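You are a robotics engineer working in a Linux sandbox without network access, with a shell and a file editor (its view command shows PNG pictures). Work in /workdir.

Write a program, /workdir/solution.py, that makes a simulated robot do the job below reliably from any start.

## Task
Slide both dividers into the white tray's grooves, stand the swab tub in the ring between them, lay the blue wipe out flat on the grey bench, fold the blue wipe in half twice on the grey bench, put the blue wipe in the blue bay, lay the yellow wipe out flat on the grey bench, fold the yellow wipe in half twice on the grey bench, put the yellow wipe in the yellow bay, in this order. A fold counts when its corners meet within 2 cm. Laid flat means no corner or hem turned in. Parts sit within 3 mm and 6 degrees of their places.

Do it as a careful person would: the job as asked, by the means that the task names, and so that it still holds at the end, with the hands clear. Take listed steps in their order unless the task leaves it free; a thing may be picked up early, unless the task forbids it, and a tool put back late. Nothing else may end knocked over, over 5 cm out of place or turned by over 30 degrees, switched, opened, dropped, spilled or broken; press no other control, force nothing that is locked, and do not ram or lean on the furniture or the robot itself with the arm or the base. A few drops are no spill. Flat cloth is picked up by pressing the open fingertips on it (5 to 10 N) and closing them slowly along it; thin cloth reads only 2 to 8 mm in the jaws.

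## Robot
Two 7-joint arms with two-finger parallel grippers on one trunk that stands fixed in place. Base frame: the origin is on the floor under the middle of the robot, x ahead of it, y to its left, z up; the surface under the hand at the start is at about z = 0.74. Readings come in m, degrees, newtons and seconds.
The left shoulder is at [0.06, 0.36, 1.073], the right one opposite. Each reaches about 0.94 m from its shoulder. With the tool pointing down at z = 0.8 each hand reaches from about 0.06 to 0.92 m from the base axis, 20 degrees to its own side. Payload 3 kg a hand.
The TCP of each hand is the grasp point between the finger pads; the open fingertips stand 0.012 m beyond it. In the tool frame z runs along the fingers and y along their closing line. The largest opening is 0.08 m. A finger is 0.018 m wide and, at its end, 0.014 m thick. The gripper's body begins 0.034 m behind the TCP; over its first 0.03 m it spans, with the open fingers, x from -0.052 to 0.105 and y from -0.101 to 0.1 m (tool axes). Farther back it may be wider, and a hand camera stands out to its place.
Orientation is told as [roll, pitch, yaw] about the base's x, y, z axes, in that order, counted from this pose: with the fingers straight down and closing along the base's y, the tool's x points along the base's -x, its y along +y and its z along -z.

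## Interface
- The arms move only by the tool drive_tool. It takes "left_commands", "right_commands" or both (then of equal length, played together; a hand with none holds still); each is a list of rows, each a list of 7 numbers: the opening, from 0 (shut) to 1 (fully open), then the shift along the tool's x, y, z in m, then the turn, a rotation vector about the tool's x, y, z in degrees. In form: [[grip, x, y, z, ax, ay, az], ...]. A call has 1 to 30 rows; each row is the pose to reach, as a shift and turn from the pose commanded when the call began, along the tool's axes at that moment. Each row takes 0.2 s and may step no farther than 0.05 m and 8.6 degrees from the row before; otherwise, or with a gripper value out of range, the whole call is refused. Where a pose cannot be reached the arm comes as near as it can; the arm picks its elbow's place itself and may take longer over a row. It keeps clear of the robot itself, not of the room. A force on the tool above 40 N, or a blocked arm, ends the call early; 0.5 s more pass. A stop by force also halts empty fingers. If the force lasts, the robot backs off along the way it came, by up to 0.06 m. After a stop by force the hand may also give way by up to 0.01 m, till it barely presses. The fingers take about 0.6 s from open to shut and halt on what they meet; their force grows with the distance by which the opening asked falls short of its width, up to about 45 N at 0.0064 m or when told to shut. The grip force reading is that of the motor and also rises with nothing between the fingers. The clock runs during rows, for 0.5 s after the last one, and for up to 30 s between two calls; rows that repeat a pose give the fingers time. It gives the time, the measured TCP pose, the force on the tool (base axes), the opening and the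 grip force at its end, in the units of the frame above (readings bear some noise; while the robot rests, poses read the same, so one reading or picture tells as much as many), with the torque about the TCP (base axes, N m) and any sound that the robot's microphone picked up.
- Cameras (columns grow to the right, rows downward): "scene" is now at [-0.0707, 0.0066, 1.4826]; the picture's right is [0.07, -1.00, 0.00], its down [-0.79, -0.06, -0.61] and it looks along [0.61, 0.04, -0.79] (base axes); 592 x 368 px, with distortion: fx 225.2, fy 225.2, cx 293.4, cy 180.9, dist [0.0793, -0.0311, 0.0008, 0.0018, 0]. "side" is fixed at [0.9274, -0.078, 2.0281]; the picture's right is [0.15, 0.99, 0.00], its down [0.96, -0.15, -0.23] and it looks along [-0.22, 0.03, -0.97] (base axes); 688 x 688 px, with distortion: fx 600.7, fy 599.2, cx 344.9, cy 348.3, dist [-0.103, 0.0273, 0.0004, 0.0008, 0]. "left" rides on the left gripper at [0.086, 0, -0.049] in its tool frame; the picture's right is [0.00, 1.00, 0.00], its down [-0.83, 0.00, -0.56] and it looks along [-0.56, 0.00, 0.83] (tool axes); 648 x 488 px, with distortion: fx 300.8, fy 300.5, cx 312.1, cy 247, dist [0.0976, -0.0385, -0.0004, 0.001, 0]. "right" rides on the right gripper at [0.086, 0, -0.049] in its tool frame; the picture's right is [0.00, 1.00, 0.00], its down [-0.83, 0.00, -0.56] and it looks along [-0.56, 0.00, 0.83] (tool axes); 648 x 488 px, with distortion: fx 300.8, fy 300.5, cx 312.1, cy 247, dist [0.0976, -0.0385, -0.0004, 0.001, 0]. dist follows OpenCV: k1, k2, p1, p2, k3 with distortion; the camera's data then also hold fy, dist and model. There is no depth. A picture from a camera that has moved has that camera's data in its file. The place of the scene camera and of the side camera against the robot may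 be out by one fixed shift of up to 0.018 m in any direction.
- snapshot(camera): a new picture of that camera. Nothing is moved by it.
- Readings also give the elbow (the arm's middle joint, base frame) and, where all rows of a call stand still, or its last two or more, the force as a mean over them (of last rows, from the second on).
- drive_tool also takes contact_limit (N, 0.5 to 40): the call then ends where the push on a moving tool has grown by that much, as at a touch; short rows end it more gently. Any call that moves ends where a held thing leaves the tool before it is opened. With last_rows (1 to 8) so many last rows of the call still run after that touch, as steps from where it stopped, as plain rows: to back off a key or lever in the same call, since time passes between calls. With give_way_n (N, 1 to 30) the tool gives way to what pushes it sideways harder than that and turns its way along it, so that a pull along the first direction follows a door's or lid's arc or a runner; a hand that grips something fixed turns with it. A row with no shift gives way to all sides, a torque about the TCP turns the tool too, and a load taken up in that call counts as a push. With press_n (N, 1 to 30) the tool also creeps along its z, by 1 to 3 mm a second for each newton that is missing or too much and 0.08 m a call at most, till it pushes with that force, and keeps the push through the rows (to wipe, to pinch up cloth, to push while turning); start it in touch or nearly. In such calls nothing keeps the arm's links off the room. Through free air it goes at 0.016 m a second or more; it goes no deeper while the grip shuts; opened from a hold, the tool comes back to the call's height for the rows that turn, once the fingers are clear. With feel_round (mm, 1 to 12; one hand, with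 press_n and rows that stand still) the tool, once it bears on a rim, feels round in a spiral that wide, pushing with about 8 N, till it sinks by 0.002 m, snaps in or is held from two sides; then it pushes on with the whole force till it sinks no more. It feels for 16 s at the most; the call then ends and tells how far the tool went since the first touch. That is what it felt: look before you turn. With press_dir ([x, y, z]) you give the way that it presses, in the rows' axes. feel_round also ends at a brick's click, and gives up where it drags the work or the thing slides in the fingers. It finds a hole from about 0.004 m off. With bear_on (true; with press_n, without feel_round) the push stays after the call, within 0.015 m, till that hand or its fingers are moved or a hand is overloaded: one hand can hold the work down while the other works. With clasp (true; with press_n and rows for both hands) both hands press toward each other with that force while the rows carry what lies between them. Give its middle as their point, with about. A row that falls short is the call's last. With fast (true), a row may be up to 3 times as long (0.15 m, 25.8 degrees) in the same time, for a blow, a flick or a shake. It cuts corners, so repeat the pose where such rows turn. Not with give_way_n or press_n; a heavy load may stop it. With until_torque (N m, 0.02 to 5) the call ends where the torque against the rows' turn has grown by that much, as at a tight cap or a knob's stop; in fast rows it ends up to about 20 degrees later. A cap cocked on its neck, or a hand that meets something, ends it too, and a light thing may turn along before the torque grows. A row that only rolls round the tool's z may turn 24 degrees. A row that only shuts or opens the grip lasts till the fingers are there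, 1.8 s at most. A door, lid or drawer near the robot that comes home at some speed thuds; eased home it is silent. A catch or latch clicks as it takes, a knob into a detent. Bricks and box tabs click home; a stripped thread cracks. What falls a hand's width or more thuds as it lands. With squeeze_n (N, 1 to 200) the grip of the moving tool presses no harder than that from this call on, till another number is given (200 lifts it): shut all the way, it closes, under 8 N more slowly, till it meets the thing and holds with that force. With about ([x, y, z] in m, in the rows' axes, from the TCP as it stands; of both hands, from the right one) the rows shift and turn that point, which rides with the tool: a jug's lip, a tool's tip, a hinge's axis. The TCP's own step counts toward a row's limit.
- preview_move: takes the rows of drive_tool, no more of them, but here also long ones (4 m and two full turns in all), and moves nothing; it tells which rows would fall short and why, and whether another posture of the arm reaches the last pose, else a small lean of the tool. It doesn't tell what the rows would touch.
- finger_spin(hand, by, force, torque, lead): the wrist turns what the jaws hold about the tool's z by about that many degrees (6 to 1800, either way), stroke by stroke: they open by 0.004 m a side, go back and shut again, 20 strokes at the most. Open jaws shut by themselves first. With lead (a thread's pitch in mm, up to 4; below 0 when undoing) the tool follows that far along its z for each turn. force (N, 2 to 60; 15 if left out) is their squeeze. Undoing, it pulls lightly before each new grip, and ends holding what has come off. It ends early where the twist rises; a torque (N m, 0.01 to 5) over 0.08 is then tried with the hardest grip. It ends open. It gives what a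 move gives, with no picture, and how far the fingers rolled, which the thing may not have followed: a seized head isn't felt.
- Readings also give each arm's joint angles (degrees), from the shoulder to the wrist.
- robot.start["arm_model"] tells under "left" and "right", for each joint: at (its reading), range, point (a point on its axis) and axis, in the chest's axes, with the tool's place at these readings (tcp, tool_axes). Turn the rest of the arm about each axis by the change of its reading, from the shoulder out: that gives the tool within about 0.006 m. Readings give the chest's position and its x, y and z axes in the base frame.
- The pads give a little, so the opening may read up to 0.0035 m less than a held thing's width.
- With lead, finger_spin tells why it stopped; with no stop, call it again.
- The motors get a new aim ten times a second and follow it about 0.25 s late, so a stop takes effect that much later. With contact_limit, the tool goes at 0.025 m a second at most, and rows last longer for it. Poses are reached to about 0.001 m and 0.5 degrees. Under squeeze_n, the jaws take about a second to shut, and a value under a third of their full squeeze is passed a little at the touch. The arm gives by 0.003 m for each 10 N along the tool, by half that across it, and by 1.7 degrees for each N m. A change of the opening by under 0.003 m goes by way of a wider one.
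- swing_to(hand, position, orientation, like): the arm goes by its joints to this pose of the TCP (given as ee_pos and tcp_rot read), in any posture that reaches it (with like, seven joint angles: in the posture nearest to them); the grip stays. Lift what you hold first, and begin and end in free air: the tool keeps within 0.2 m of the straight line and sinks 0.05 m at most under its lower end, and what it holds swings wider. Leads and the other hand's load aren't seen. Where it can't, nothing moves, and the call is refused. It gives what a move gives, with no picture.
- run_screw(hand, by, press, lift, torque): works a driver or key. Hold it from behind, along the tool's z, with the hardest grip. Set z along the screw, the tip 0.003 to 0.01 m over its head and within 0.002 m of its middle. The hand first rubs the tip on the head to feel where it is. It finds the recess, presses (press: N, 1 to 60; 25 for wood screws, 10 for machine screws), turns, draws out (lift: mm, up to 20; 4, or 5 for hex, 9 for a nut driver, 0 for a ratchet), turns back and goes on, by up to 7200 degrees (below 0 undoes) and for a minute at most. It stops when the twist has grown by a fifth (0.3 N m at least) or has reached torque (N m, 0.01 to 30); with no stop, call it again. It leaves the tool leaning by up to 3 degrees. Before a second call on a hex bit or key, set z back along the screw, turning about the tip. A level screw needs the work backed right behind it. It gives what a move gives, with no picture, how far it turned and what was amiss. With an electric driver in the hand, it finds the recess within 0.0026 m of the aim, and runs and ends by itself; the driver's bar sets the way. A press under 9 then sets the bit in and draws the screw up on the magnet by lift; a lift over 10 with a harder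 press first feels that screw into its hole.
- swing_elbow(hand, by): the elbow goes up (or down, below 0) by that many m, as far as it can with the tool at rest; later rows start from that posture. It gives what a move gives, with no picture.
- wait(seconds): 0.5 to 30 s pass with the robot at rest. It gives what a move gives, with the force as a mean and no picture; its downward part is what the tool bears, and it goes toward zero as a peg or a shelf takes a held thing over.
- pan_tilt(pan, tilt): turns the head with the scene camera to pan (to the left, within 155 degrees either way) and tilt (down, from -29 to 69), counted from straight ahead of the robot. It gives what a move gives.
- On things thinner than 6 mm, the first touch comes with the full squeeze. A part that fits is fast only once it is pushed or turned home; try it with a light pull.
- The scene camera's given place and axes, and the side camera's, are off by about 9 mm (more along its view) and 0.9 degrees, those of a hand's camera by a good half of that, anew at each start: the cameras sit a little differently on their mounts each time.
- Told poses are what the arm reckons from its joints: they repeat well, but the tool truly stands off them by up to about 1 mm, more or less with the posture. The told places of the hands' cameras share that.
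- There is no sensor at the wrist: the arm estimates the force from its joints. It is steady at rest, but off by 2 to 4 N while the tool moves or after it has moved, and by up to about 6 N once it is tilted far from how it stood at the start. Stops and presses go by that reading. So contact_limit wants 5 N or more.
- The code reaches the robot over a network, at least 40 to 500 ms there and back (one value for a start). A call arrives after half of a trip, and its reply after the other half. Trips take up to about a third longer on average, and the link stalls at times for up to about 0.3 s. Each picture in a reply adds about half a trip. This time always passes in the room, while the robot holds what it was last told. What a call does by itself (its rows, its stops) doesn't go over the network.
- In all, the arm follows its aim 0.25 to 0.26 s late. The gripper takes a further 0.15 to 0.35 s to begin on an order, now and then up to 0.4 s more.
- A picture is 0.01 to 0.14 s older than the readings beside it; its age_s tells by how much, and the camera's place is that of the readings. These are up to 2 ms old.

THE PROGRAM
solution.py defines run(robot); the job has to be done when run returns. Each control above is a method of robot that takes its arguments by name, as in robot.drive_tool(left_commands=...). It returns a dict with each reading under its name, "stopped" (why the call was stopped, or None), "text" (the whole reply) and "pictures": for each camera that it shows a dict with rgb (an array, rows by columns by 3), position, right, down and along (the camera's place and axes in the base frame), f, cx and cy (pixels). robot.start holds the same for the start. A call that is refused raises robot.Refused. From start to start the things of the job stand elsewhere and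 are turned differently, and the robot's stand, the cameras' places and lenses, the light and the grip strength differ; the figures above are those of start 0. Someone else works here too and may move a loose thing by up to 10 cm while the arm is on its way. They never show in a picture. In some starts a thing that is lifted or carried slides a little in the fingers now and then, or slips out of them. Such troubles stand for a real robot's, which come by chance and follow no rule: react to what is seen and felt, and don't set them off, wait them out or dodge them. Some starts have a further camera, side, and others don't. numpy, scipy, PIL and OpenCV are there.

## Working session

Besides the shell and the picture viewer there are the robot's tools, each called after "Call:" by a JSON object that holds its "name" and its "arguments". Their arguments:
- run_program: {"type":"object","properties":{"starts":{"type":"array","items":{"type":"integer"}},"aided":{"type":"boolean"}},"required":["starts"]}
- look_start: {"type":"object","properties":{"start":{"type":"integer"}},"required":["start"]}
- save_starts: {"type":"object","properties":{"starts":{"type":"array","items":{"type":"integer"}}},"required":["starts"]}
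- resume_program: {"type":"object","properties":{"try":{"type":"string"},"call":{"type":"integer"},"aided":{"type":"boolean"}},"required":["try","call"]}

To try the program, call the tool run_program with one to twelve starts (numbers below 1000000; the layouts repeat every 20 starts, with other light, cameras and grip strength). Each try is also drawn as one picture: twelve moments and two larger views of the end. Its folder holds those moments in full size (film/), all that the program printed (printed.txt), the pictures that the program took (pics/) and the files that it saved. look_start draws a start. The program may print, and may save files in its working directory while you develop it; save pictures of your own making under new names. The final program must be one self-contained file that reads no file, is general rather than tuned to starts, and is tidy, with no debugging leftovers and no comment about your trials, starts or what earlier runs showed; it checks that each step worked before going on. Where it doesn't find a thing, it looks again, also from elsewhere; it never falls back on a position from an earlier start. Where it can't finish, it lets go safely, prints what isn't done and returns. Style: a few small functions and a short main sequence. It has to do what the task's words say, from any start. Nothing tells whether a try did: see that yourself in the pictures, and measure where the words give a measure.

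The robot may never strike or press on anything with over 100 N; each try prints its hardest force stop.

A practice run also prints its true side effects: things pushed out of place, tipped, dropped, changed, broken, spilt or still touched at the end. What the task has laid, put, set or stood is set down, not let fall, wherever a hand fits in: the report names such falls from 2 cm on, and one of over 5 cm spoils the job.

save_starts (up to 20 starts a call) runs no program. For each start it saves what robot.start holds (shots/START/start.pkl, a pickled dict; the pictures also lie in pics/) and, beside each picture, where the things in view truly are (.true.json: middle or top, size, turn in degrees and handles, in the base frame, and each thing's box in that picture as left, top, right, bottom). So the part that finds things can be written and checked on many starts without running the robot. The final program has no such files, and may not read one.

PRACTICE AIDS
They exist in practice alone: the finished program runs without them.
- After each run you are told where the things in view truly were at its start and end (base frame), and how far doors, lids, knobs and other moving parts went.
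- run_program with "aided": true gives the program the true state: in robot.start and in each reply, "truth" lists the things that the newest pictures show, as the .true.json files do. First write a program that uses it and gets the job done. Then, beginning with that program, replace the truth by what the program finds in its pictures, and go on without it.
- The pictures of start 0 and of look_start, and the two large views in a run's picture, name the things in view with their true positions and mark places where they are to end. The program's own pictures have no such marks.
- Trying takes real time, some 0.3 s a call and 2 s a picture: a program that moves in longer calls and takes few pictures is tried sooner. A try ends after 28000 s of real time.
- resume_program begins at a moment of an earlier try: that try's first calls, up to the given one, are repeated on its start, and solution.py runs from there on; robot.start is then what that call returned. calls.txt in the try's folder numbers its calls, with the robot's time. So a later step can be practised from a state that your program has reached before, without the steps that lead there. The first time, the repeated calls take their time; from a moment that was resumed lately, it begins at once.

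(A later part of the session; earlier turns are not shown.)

View /workdir/v/a.png

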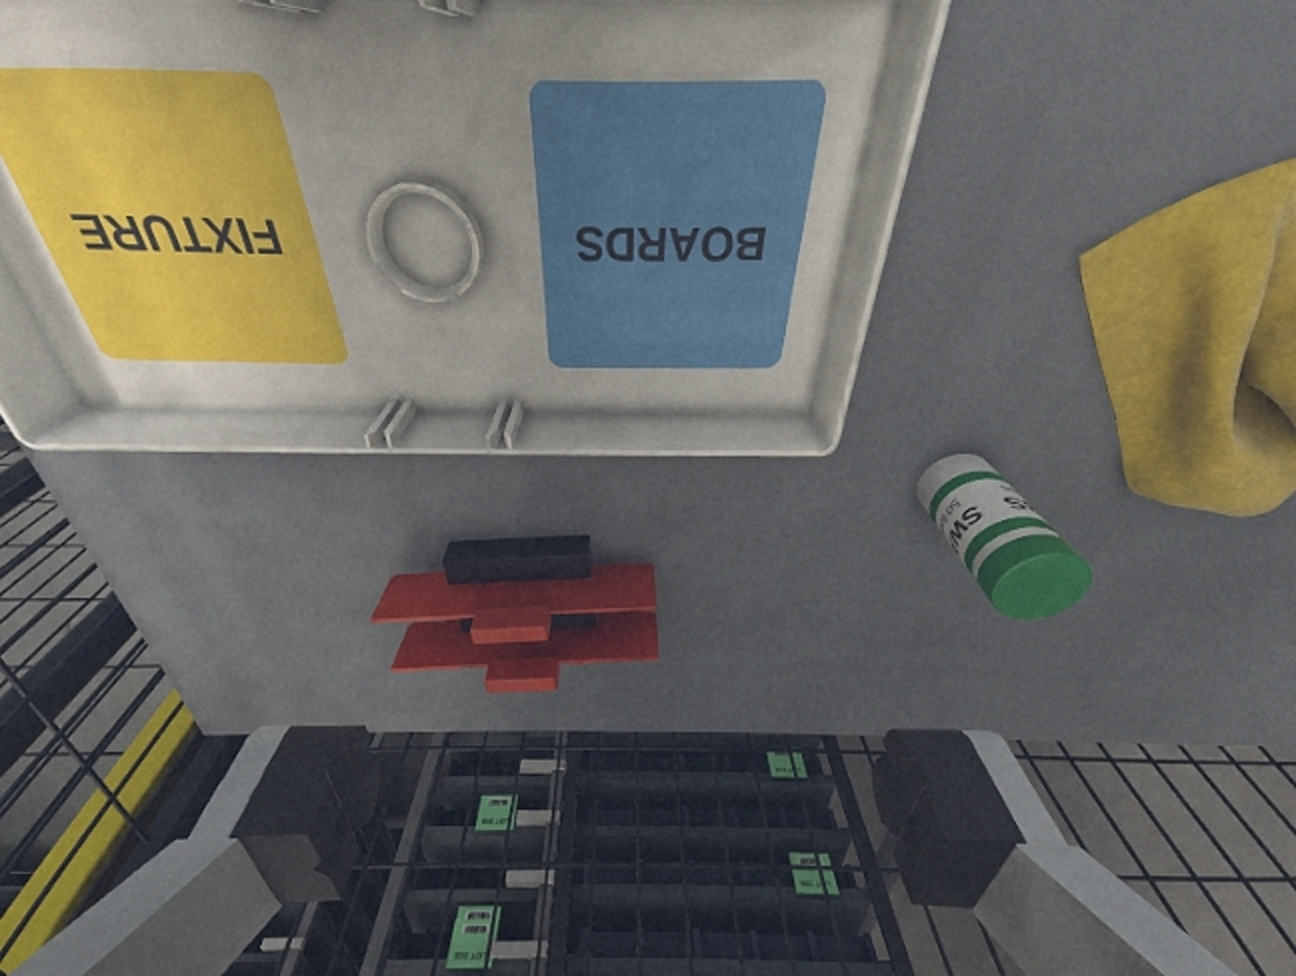

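```bash
cd /workdir; mkdir -p dev; cat > dev/base.py <<'EOF'
import time, pickle
import cv2
import numpy as np
from scipy.spatial.transform import Rotation as Rot

DOWN = np.diag([-1.0, 1.0, -1.0])


def tool_axes(yaw=0.0, pitch=0.0, roll=0.0):
    return Rot.from_euler("xyz", [roll, pitch, yaw], degrees=True).as_matrix() @ DOWN


class Rig:
    def __init__(self, robot):
        self.robot = robot
        self.last = robot.start
        self.grip = {h: (0.0 if self.last[h + "_grasp_force"] > 5 else min(1.0, self.last[h + "_gripper_width"] / 0.08)) for h in ("left", "right")}
        self.n = 0
        self.t0 = time.time()

    def pos(self, h):
        return np.array(self.last[h + "_ee_pos"], float)

    def axes(self, h):
        r, p, y = self.last[h + "_tcp_rot"]
        return tool_axes(y, p, r)

    def rows(self, paths, step=0.04, turn=8.0):
        """paths: {hand: [(pos, axes, grip), ...]} of equal length -> absolute rows per hand"""
        cur = {h: (self.pos(h), self.axes(h), self.grip[h]) for h in paths}
        out = {h: [] for h in paths}
        for k in range(len(next(iter(paths.values())))):
            tgt = {h: tuple(c if v is None else v for c, v in zip(cur[h], paths[h][k])) for h in paths}
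            rv = {h: Rot.from_matrix(cur[h][1].T @ tgt[h][1]).as_rotvec() for h in paths}
            n = max(max(1, int(np.ceil(np.linalg.norm(np.array(tgt[h][0]) - cur[h][0]) / step - 1e-6)), int(np.ceil(np.degrees(np.linalg.norm(rv[h])) / turn))) for h in paths)
            for h in paths:
                for i in range(1, n + 1):
                    s = i / n
                    out[h].append((cur[h][0] + s * (np.array(tgt[h][0]) - cur[h][0]), cur[h][1] @ Rot.from_rotvec(s * rv[h]).as_matrix(), tgt[h][2]))
                cur[h] = (np.array(tgt[h][0], float), tgt[h][1], tgt[h][2])
        return out

    def play(self, rows, **kw):
        ref = {h: (self.pos(h), self.axes(h)) for h in rows}
        n = len(next(iter(rows.values())))
        for a in range(0, n, 30):
            args = {}
            for h in rows:
                p0, R0 = ref[h]
                part = rows[h][a:a + 30]
                args[h + "_commands"] = [[float(g), *map(float, R0.T @ (p - p0)), *map(float, Rot.from_matrix(R0.T @ R).as_rotvec(degrees=True))] for p, R, g in part]
                ref[h] = part[-1][:2]
                self.grip[h] = part[-1][2]
            t = time.time()
            self.last = self.robot.drive_tool(**args, **kw)
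            self.n += 1
            L = self.last
            print(f"[{self.n}] clock {L['clock']} real {time.time()-t:.1f} stop={L['stopped']}", *[f"{h[0]}:{L[h+'_ee_pos']}{L[h+'_tcp_rot']} F{L[h+'_force']} w{L[h+'_gripper_width']} g{L[h+'_grasp_force']}" for h in rows], list(L['pictures']))
            if self.last["stopped"]:
                break
        return self.last

    def move(self, h, pos=None, axes=None, grip=None, step=0.04, **kw):
        return self.play(self.rows({h: [(pos, axes, grip)]}, step), **kw)

    def path(self, h, pts, step=0.04, **kw):
        return self.play(self.rows({h: pts}, step), **kw)

    def both(self, l, r, step=0.04, **kw):
        return self.play(self.rows({"left": l, "right": r}, step), **kw)

    def snap(self, cam):
        t = time.time()
        r = self.robot.snapshot(camera=cam)
        self.n += 1
        self.snapped = r
        print(f"[{self.n}] snap {cam} real {time.time()-t:.1f}")
        return r["pictures"][cam]

    def truth(self, name, fresh=True):
        if fresh:
            self.snap("side")
            T = self.snapped["truth"]
        else:
            T = self.last["truth"]
        if isinstance(T, dict):
            T = T.get("things", T)
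        out = [t for t in T if t["name"] == name]
        print("   truth", out)
        return out
EOF
cat > dev/e1.py <<'EOF'

def run(robot):
    g = Rig(robot)
    print(robot.start["truth"])
    w = g.truth("blue wipe")[0]
    print(g.snapped["text"], list(g.snapped))
    c = np.array(w["own_corners"][2])
    cen = np.array(w["centre"])
    d = (cen - c)[:2]; d /= np.linalg.norm(d)
    p = c[:2] + 0.018 * d
    yaw = np.degrees(np.arctan2(d[1], d[0]))
    g.move("left", [*p, 0.80], tool_axes(yaw), 0.5)
    print(g.last["text"], list(g.last))
    g.snap("left")
    g.move("left", [*p, 0.74], contact_limit=6)
    print(g.last["text"])
    g.snap("left")
    g.path("left", [(None, None, x) for x in (0.4, 0.3, 0.2, 0.1, 0, 0, 0)], press_n=7)
    print(g.last["text"])
    g.snap("left")
    g.path("left", [([*p, 0.9], None, None), ([0.5, 0.1, 1.2], None, None)])
    print(g.last["text"])
    g.snap("left"); g.snap("scene")
    g.truth("blue wipe")
    g.path("left", [([0.45, 0.3, 1.15], None, None), ([0.45, 0.3, 1.08], None, None), ([0.45, 0.0, 0.8], None, None), ([0.45, -0.08, 0.765], None, None)])
    g.move("left", grip=0.5)
    g.move("left", [0.35, 0.1, 1.1], tool_axes(0, 20))
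    g.snap("left"); g.snap("scene")
    g.truth("blue wipe")
    print("total", time.time() - g.t0)
EOF
cat dev/base.py dev/e1.py > solution.py
```

```text
(no output)
```

Call:
{"name": "run_program", "arguments": {"starts": [0], "aided": true}}

```text
start 0: the program ran to its end; ended at 25 s after 17 calls; force stops 0; side effects: none; picture: runs/002_start0/film.png
truly, at the start (base frame, m): red divider middle [0.792, -0.352, 0.774], turned -83.0 degrees; red divider middle [0.836, -0.346, 0.774], turned -83.0 degrees; swab tub middle [0.794, -0.056, 0.785], turned -125.0 degrees; blue wipe middle [0.674, 0.419, 0.758], its own corners [[0.61, 0.477, 0.741], [0.615, 0.39, 0.741], [0.664, 0.314, 0.741], [0.759, 0.481, 0.745]], 32% lying open; grey bench top [0.62, 0.052, 0.74], turned -90.0 degrees; blue bay top [0.64, -0.187, 0.744], turned 180.0 degrees; yellow wipe middle [0.702, 0.123, 0.755], its own corners [[0.743, 0.062, 0.741], [0.78, 0.173, 0.764], [0.65, 0.233, 0.741], [0.632, 0.016, 0.745]], 43% lying open; yellow bay top [0.64, -0.409, 0.744], turned 180.0 degrees; white tray middle [0.64, -0.298, 0.762], turned 180.0 degrees; black slotted rest middle [0.814, -0.349, 0.75], turned -83.0 degrees
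truly, at the end (base frame, m): red divider middle [0.792, -0.352, 0.774], turned -83.0 degrees; red divider middle [0.836, -0.346, 0.774], turned -83.0 degrees; swab tub middle [0.794, -0.056, 0.785], turned -125.0 degrees; blue wipe middle [0.456, 0.075, 0.746], its own corners [[0.411, 0.242, 0.741], [0.492, 0.113, 0.741], [0.445, -0.101, 0.749], [0.467, 0.077, 0.741]], 56% lying open; grey bench top [0.62, 0.052, 0.74], turned -90.0 degrees; blue bay top [0.64, -0.187, 0.744], turned 180.0 degrees; yellow wipe middle [0.702, 0.123, 0.755], its own corners [[0.743, 0.062, 0.741], [0.78, 0.173, 0.764], [0.65, 0.233, 0.741], [0.632, 0.016, 0.745]], 43% lying open; yellow bay top [0.64, -0.409, 0.744], turned 180.0 degrees; white tray middle [0.64, -0.298, 0.762], turned 180.0 degrees; black slotted rest middle [0.814, -0.349, 0.75], turned -83.0 degrees
right_mean force: [-0.71, -0.34, 0.14]
right_wrist_torque: [0.33, 0.08, 0.02]
right_gripper_width: 0.0801
right_grasp_force: 0.0
right_joint angles: [8.1, 0.1, 6.7, 127.8, 0.0, 52.1, 14.8]
right_elbow: [0.1411, -0.3391, 1.3891]
left joints allow a turn about the tool's z of: [330.0, -70.0]
chest position: [-0.0002, -0.0, 1.073]
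chest axes: [[1.0, 0.0, 0.0002], [0.0, 1.0, 0.0001], [-0.0002, -0.0001, 1.0]]
head pan, tilt: [4.0, 52.3]
[7] snap left real 0.8
[8] clock 14.4 real 7.0 stop=None l:[0.4995, 0.1001, 1.1964][0.0, 0.0, 84.7] F[0.2, -0.7, -1.3] w0.0022 g45.6 []
clock: 14.4
left_ee_pos: [0.4995, 0.1001, 1.1964]
left_tcp_rot: [0.0, 0.0, 84.7]
left_force: [0.2, -0.7, -1.3]
left_wrist_torque: [0.09, 0.14, 0.11]
left_gripper_width: 0.0022
left_grasp_force: 45.6
left_joint angles: [28.4, -9.4, 2.0, 110.8, 0.3, 78.6, 115.0]
left_elbow: [0.085, 0.343, 1.398]
right_ee_pos: [0.5677, -0.2261, 1.0108]
right_tcp_rot: [0.0, 0.0, 0.0]
right_force: [0.1, -1.8, -0.6]
right_wrist_torque: [0.45, 0.18, 0.14]
right_gripper_width: 0.0801
right_grasp_force: 0.1
right_joint angles: [8.1, 0.1, 6.7, 127.8, 0.0, 52.1, 14.8]
right_elbow: [0.1411, -0.3391, 1.3891]
left joints allow a turn about the tool's z of: [320.0, 0.0]
chest position: [0.0001, 0.0002, 1.073]
chest axes: [[1.0, 0.0, -0.0002], [0.0, 1.0, -0.0001], [0.0002, 0.0001, 1.0]]
head pan, tilt: [4.0, 52.3]
[9] snap left real 1.5
[10] snap scene real 1.0
[11] snap side real 1.5
   truth [{'name': 'blue wipe', 'centre': [0.505, 0.129, 1.057], 'corners': [[0.574, 0.124, 0.987], [0.54, 0.174, 0.956], [0.438, 0.148, 0.956], [0.474, 0.086, 0.995]], 'top_z': 1.204, 'own_corners': [[0.48, 0.163, 0.9], [0.547, 0.104, 1.007], [0.498, 0.08, 1.193], [0.502, 0.087, 0.99]], 'lies_open': 0.16}]
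[12] clock 20.2 real 11.1 stop=None l:[0.4511, -0.0791, 0.7652][-0.1, 0.1, 84.7] F[-0.1, 2.3, 0.2] w0.0022 g45.4 []
[13] clock 21.7 real 2.6 stop=None l:[0.4506, -0.0793, 0.7651][0.0, 0.1, 84.6] F[0.3, 2.0, 0.3] w0.0403 g0.1 []
[14] clock 24.6 real 1.7 stop=None l:[0.3494, 0.0989, 1.0995][-0.1, 19.7, 0.3] F[0.3, -1.6, 0.8] w0.0403 g0.1 []
[15] snap left real 0.9
[16] snap scene real 0.7
[17] snap side real 1.2
   truth [{'name': 'blue wipe', 'centre': [0.456, 0.075, 0.746], 'corners': [[0.535, 0.01, 0.749], [0.411, 0.242, 0.741], [0.382, 0.201, 0.741], [0.445, -0.101, 0.749]], 'top_z': 0.762, 'own_corners': [[0.411, 0.242, 0.741], [0.492, 0.113, 0.741], [0.445, -0.101, 0.749], [0.467, 0.077, 0.741]], 'lies_open': 0.56}]
total 41.84281611442566
```

```bash
cd /workdir; ls -R runs/002_start0; cat runs/002_start0/calls.txt; grep -v "^right\|^chest\|^head" runs/002_start0/printed.txt | cut -c1-260 | sed -n 2,62p
```

```text
runs/002_start0:
calls.txt
film
film.png
pics
printed.txt
solution.py

runs/002_start0/film:
00_0s.png
01_6s.png
02_6s.png
03_14s.png
04_14s.png
05_15s.png
06_15s.png
07_20s.png
08_20s.png
09_25s.png
10_25s.png
11_25s.png

runs/002_start0/pics:
000_left.json
000_left.png
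000_right.json
000_right.png
000_scene.json
000_scene.png
000_side.json
000_side.png
001_side.json
001_side.png
003_left.json
003_left.png
006_left.json
006_left.png
008_left.json
008_left.png
011_left.json
011_left.png
012_scene.json
012_scene.png
013_side.json
013_side.png
018_left.json
018_left.png
019_scene.json
019_scene.png
020_side.json
020_side.png
1 0.1 s snapshot
2 3.1 s drive_tool
3 3.2 s snapshot
4 6.2 s drive_tool
5 6.4 s snapshot
6 10.5 s drive_tool
7 10.7 s snapshot
8 14.4 s drive_tool
9 14.6 s snapshot
10 14.8 s snapshot
11 15.1 s snapshot
12 20.2 s drive_tool
13 21.7 s drive_tool
14 24.6 s drive_tool
15 24.7 s snapshot
16 25.0 s snapshot
17 25.2 s snapshot
[1] snap side real 1.2
   truth [{'name': 'blue wipe', 'centre': [0.674, 0.419, 0.758], 'corners': [[0.772, 0.398, 0.748], [0.759, 0.481, 0.745], [0.61, 0.477, 0.741], [0.664, 0.314, 0.741]], 'top_z': 0.801, 'own_corners': [[0.61, 0.477, 0.741], [0.615, 0.39, 0.741], [0.664, 0.314, 
taken ['stopped', 'text', 'taken', 'truth', 'pictures']
[2] clock 3.1 real 1.3 stop=None l:[0.6655, 0.3329, 0.8006][0.1, 0.1, 84.8] F[-0.4, 0.2, 0.3] w0.04 g0.1 []
clock: 3.1
left_ee_pos: [0.6655, 0.3329, 0.8006]
left_tcp_rot: [0.1, 0.1, 84.8]
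left_force: [-0.4, 0.2, 0.3]
left_wrist_torque: [-0.02, 0.02, 0.0]
left_gripper_width: 0.04
left_grasp_force: 0.1
left_joint angles: [10.6, 34.3, -7.9, 113.9, 8.5, 32.5, 81.7]
left_elbow: [0.3031, 0.3261, 1.2881]
left joints allow a turn about the tool's z of: [330.0, -70.0]
[3] snap left real 0.8
[4] clock 6.2 real 2.0 stop=stopped in row 2 (left hand): the force on the tool changed by as much as was asked; the commanded pose now lies on the row's line, as far along as the tool got l:[0.6655, 0.3322, 0.754][0.0, 0.1, 84.5] F[1.0, -0.1, 0.9] w0.04 g0.1 
clock: 6.2
left_ee_pos: [0.6655, 0.3322, 0.754]
left_tcp_rot: [0.0, 0.1, 84.5]
left_force: [1.0, -0.1, 0.9]
left_wrist_torque: [-0.05, 0.17, -0.01]
left_gripper_width: 0.04
left_grasp_force: 0.1
left_joint angles: [9.9, 40.3, -6.9, 112.1, 9.6, 28.2, 80.7]
left_elbow: [0.3251, 0.3242, 1.2611]
left joints allow a turn about the tool's z of: [330.0, -70.0]
stopped in row 2 (left hand): the force on the tool changed by as much as was asked; the commanded pose now lies on the row's line, as far along as the tool got
[5] snap left real 1.1
[6] clock 10.5 real 5.4 stop=None l:[0.667, 0.3316, 0.754][-0.2, 0.0, 84.7] F[0.7, 0.9, 7.7] w0.0022 g44.9 []
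clock: 10.5
left_ee_pos: [0.667, 0.3316, 0.754]
left_tcp_rot: [-0.2, 0.0, 84.7]
left_force: [0.7, 0.9, 7.7]
left_mean force: [0.99, 0.44, 6.59]
left_wrist_torque: [-0.02, 0.18, 0.01]
left_gripper_width: 0.0022
left_grasp_force: 44.9
left_joint angles: [10.1, 40.5, -7.0, 111.8, 9.7, 28.0, 80.9]
left_elbow: [0.325, 0.3229, 1.2599]
left joints allow a turn about the tool's z of: [330.0, -70.0]
[7] snap left real 0.8
[8] clock 14.4 real 7.0 stop=None l:[0.4995, 0.1001, 1.1964][0.0, 0.0, 84.7] F[0.2, -0.7, -1.3] w0.0022 g45.6 []
clock: 14.4
left_ee_pos: [0.4995, 0.1001, 1.1964]
left_tcp_rot: [0.0, 0.0, 84.7]
left_force: [0.2, -0.7, -1.3]
left_wrist_torque: [0.09, 0.14, 0.11]
left_gripper_width: 0.0022
left_grasp_force: 45.6
left_joint angles: [28.4, -9.4, 2.0, 110.8, 0.3, 78.6, 115.0]
left_elbow: [0.085, 0.343, 1.398]
left joints allow a turn about the tool's z of: [320.0, 0.0]
[9] snap left real 1.5
[10] snap scene real 1.0
[11] snap side real 1.5
   truth [{'name': 'blue wipe', 'centre': [0.505, 0.129, 1.057], 'corners': [[0.574, 0.124, 0.987], [0.54, 0.174, 0.956], [0.438, 0.148, 0.956], [0.474, 0.086, 0.995]], 'top_z': 1.204, 'own_corners': [[0.48, 0.163, 0.9], [0.547, 0.104, 1.007], [0.498, 0.08, 1.
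[12] clock 20.2 real 11.1 stop=None l:[0.4511, -0.0791, 0.7652][-0.1, 0.1, 84.7] F[-0.1, 2.3, 0.2] w0.0022 g45.4 []
[13] clock 21.7 real 2.6 stop=None l:[0.4506, -0.0793, 0.7651][0.0, 0.1, 84.6] F[0.3, 2.0, 0.3] w0.0403 g0.1 []
[14] clock 24.6 real 1.7 stop=None l:[0.3494, 0.0989, 1.0995][-0.1, 19.7, 0.3] F[0.3, -1.6, 0.8] w0.0403 g0.1 []
[15] snap left real 0.9
[16] snap scene real 0.7
```

View /workdir/runs/002_start0/film.png

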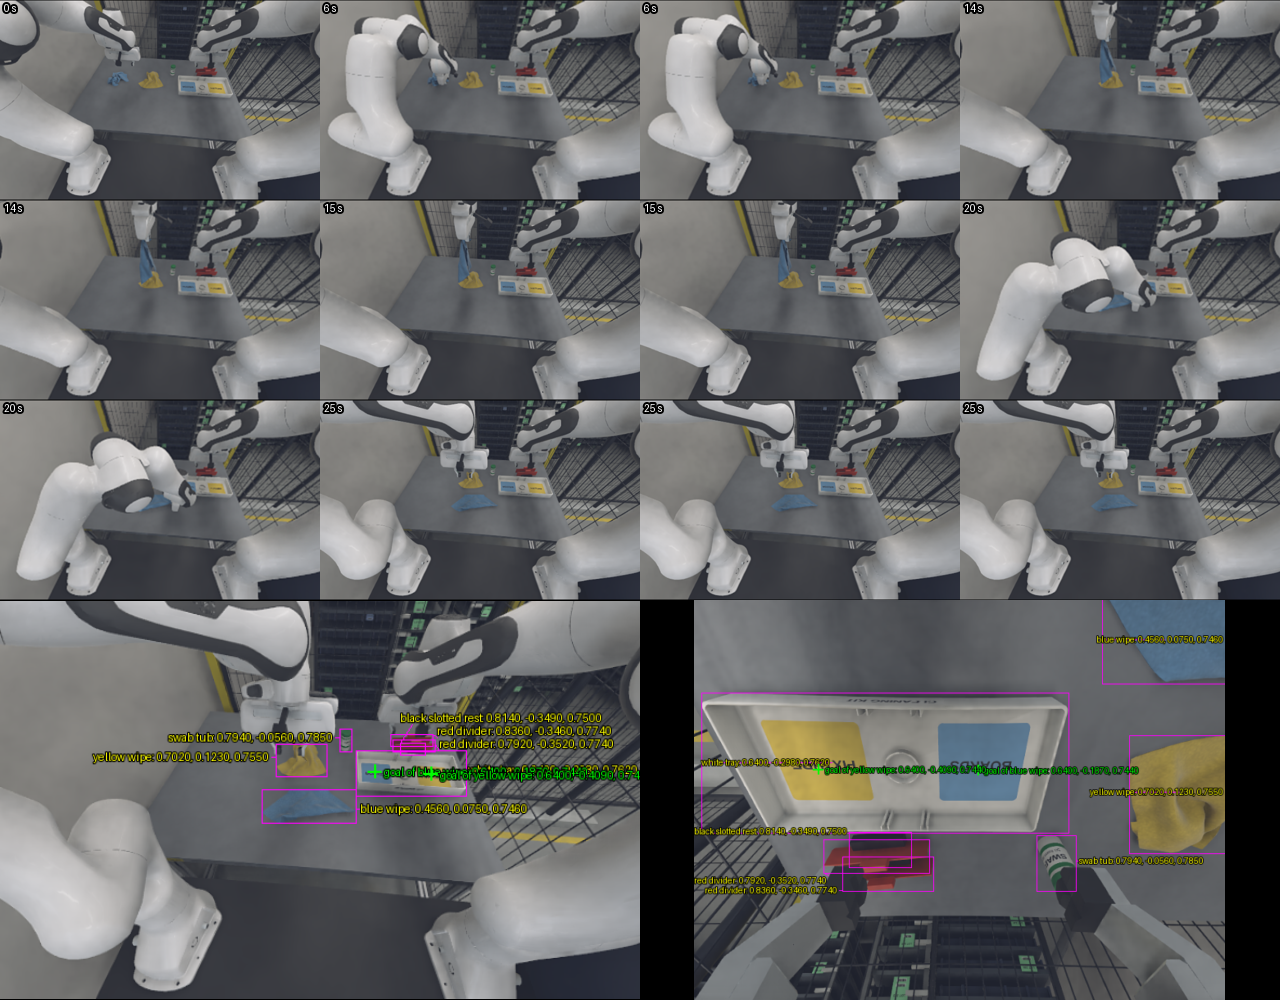

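```bash
cd /workdir; cat > dev/sheet.py <<'EOF'
import sys,cv2,numpy as np,glob,os
def sheet(files,out='v/a.png',cols=3,w=520):
    ims=[]
    for f in files:
        im=cv2.imread(f) if isinstance(f,str) else f
        h=int(round(w*im.shape[0]/im.shape[1]))
        im=cv2.resize(im,(w,h),interpolation=cv2.INTER_AREA if w<im.shape[1] else cv2.INTER_CUBIC)
        if isinstance(f,str): cv2.putText(im,os.path.basename(f)[:-4],(4,16),0,0.5,(0,255,255),1)
        ims.append(im)
    H=max(i.shape[0] for i in ims)
    ims=[cv2.copyMakeBorder(i,0,H-i.shape[0],0,0,cv2.BORDER_CONSTANT) for i in ims]
    cols=min(cols,len(ims))
    while len(ims)%cols: ims.append(ims[0]*0)
    cv2.imwrite(out,np.vstack([np.hstack(ims[i:i+cols]) for i in range(0,len(ims),cols)]))
if __name__=='__main__':
    sheet(sys.argv[3:],cols=int(sys.argv[1]),w=int(sys.argv[2]))
EOF
python3 dev/sheet.py 3 520 runs/002_start0/pics/*left.png
```

```text
(no output)
```

View /workdir/v/a.png

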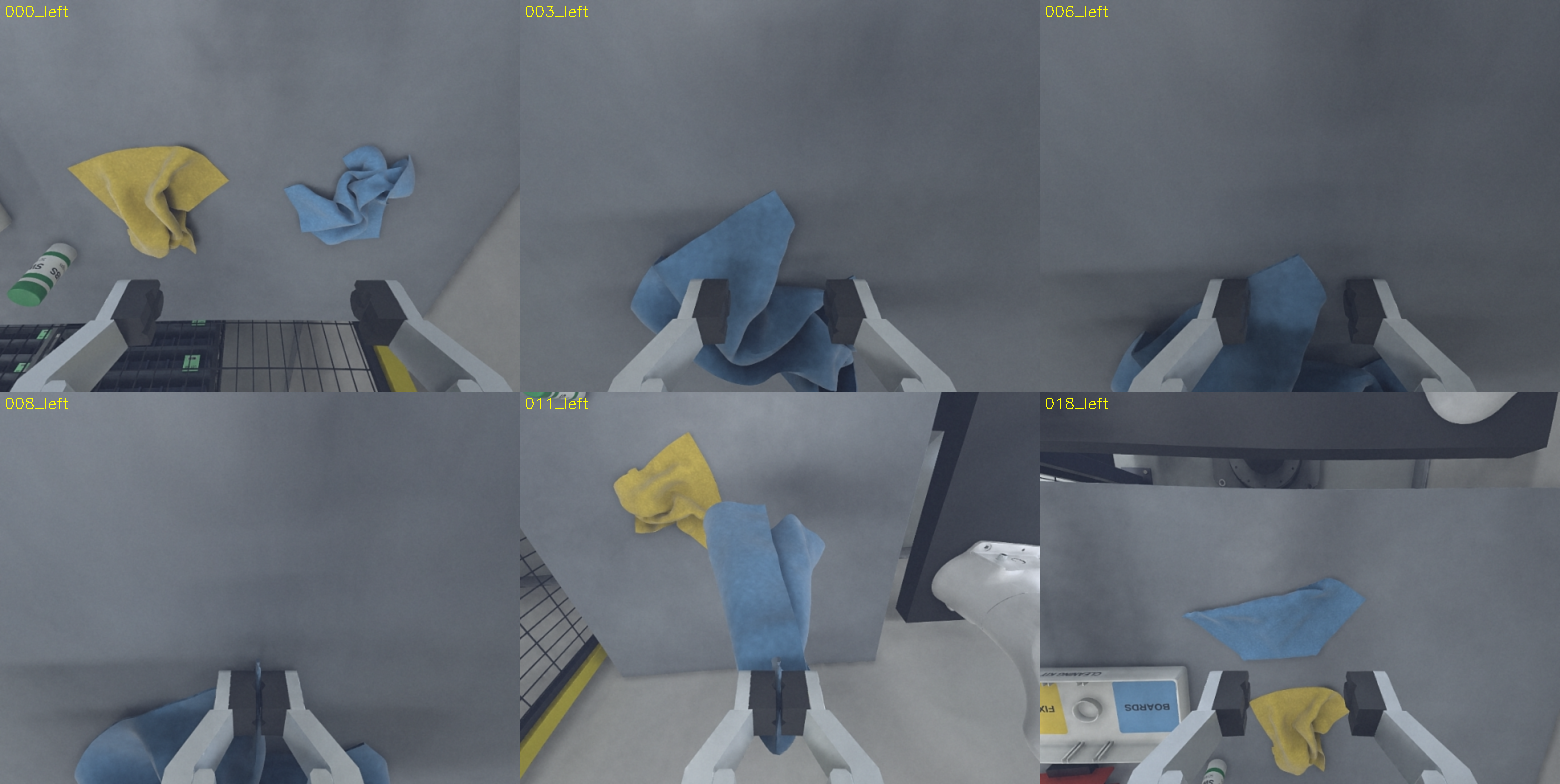

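```bash
cd /workdir; cat >> dev/base.py <<'EOF'


CAM_AT = np.array([0.086, 0.0, -0.049])
CAM_ALONG = np.array([-0.563, 0.0, 0.826])

def view_pose(target, dist, yaw, pitch):
    R = tool_axes(yaw, pitch)
    return np.array(target) - R @ (CAM_ALONG * dist + CAM_AT), R
EOF
cat > dev/e2.py <<'EOF'

def run(robot):
    g = Rig(robot)
    T = {}
    for t in robot.start["truth"]:
        T.setdefault(t["name"], []).append(t)
    c = np.array([*T["white tray"][0]["centre"][:2], 0.744])
    out = []
    def look(h, tag, target, dist, yaw, pitch):
        g.move(h, *view_pose(target, dist, yaw, pitch))
        g.last = robot.wait(seconds=0.5)
        p = g.snap(h)
        out.append((h, tag, p, g.pos(h), g.axes(h)))
    look("right", "tray", c, 0.33, 0, 20)
    look("right", "tray", c, 0.30, -80, 15)
    look("right", "tray", c, 0.25, 0, 0)
    look("right", "tray", c, 0.30, 90, 15)
    look("right", "tray", c, 0.25, 170, 10)
    look("right", "near", c + [-0.085, 0, 0.02], 0.17, 180, 10)
    g.move("right", g.pos("right") + [0, 0, 0.1])
    look("right", "tray", c, 0.25, 0, 34)
    look("right", "far", c + [0.085, 0.03, 0.02], 0.16, 0, 5)
    d = T["red divider"][0]
    g.move("right", g.pos("right") + [0, 0, 0.1])
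    look("right", "div", d["centre"], 0.22, d["yaw"] + 90, 0)
    look("right", "div", d["centre"], 0.22, d["yaw"] + 180, 15)
    g.move("right", [0.4, -0.5, 1.05], tool_axes(0))
    look("left", "tray", c, 0.36, -90, 0)
    look("left", "tray", c, 0.33, -150, 10)
    look("left", "tray", c, 0.33, -20, 10)
    pickle.dump((T, out), open("views.pkl", "wb"))
    print("total", time.time() - g.t0)
EOF
cat dev/base.py dev/e2.py > solution.py
```

```text
(no output)
```

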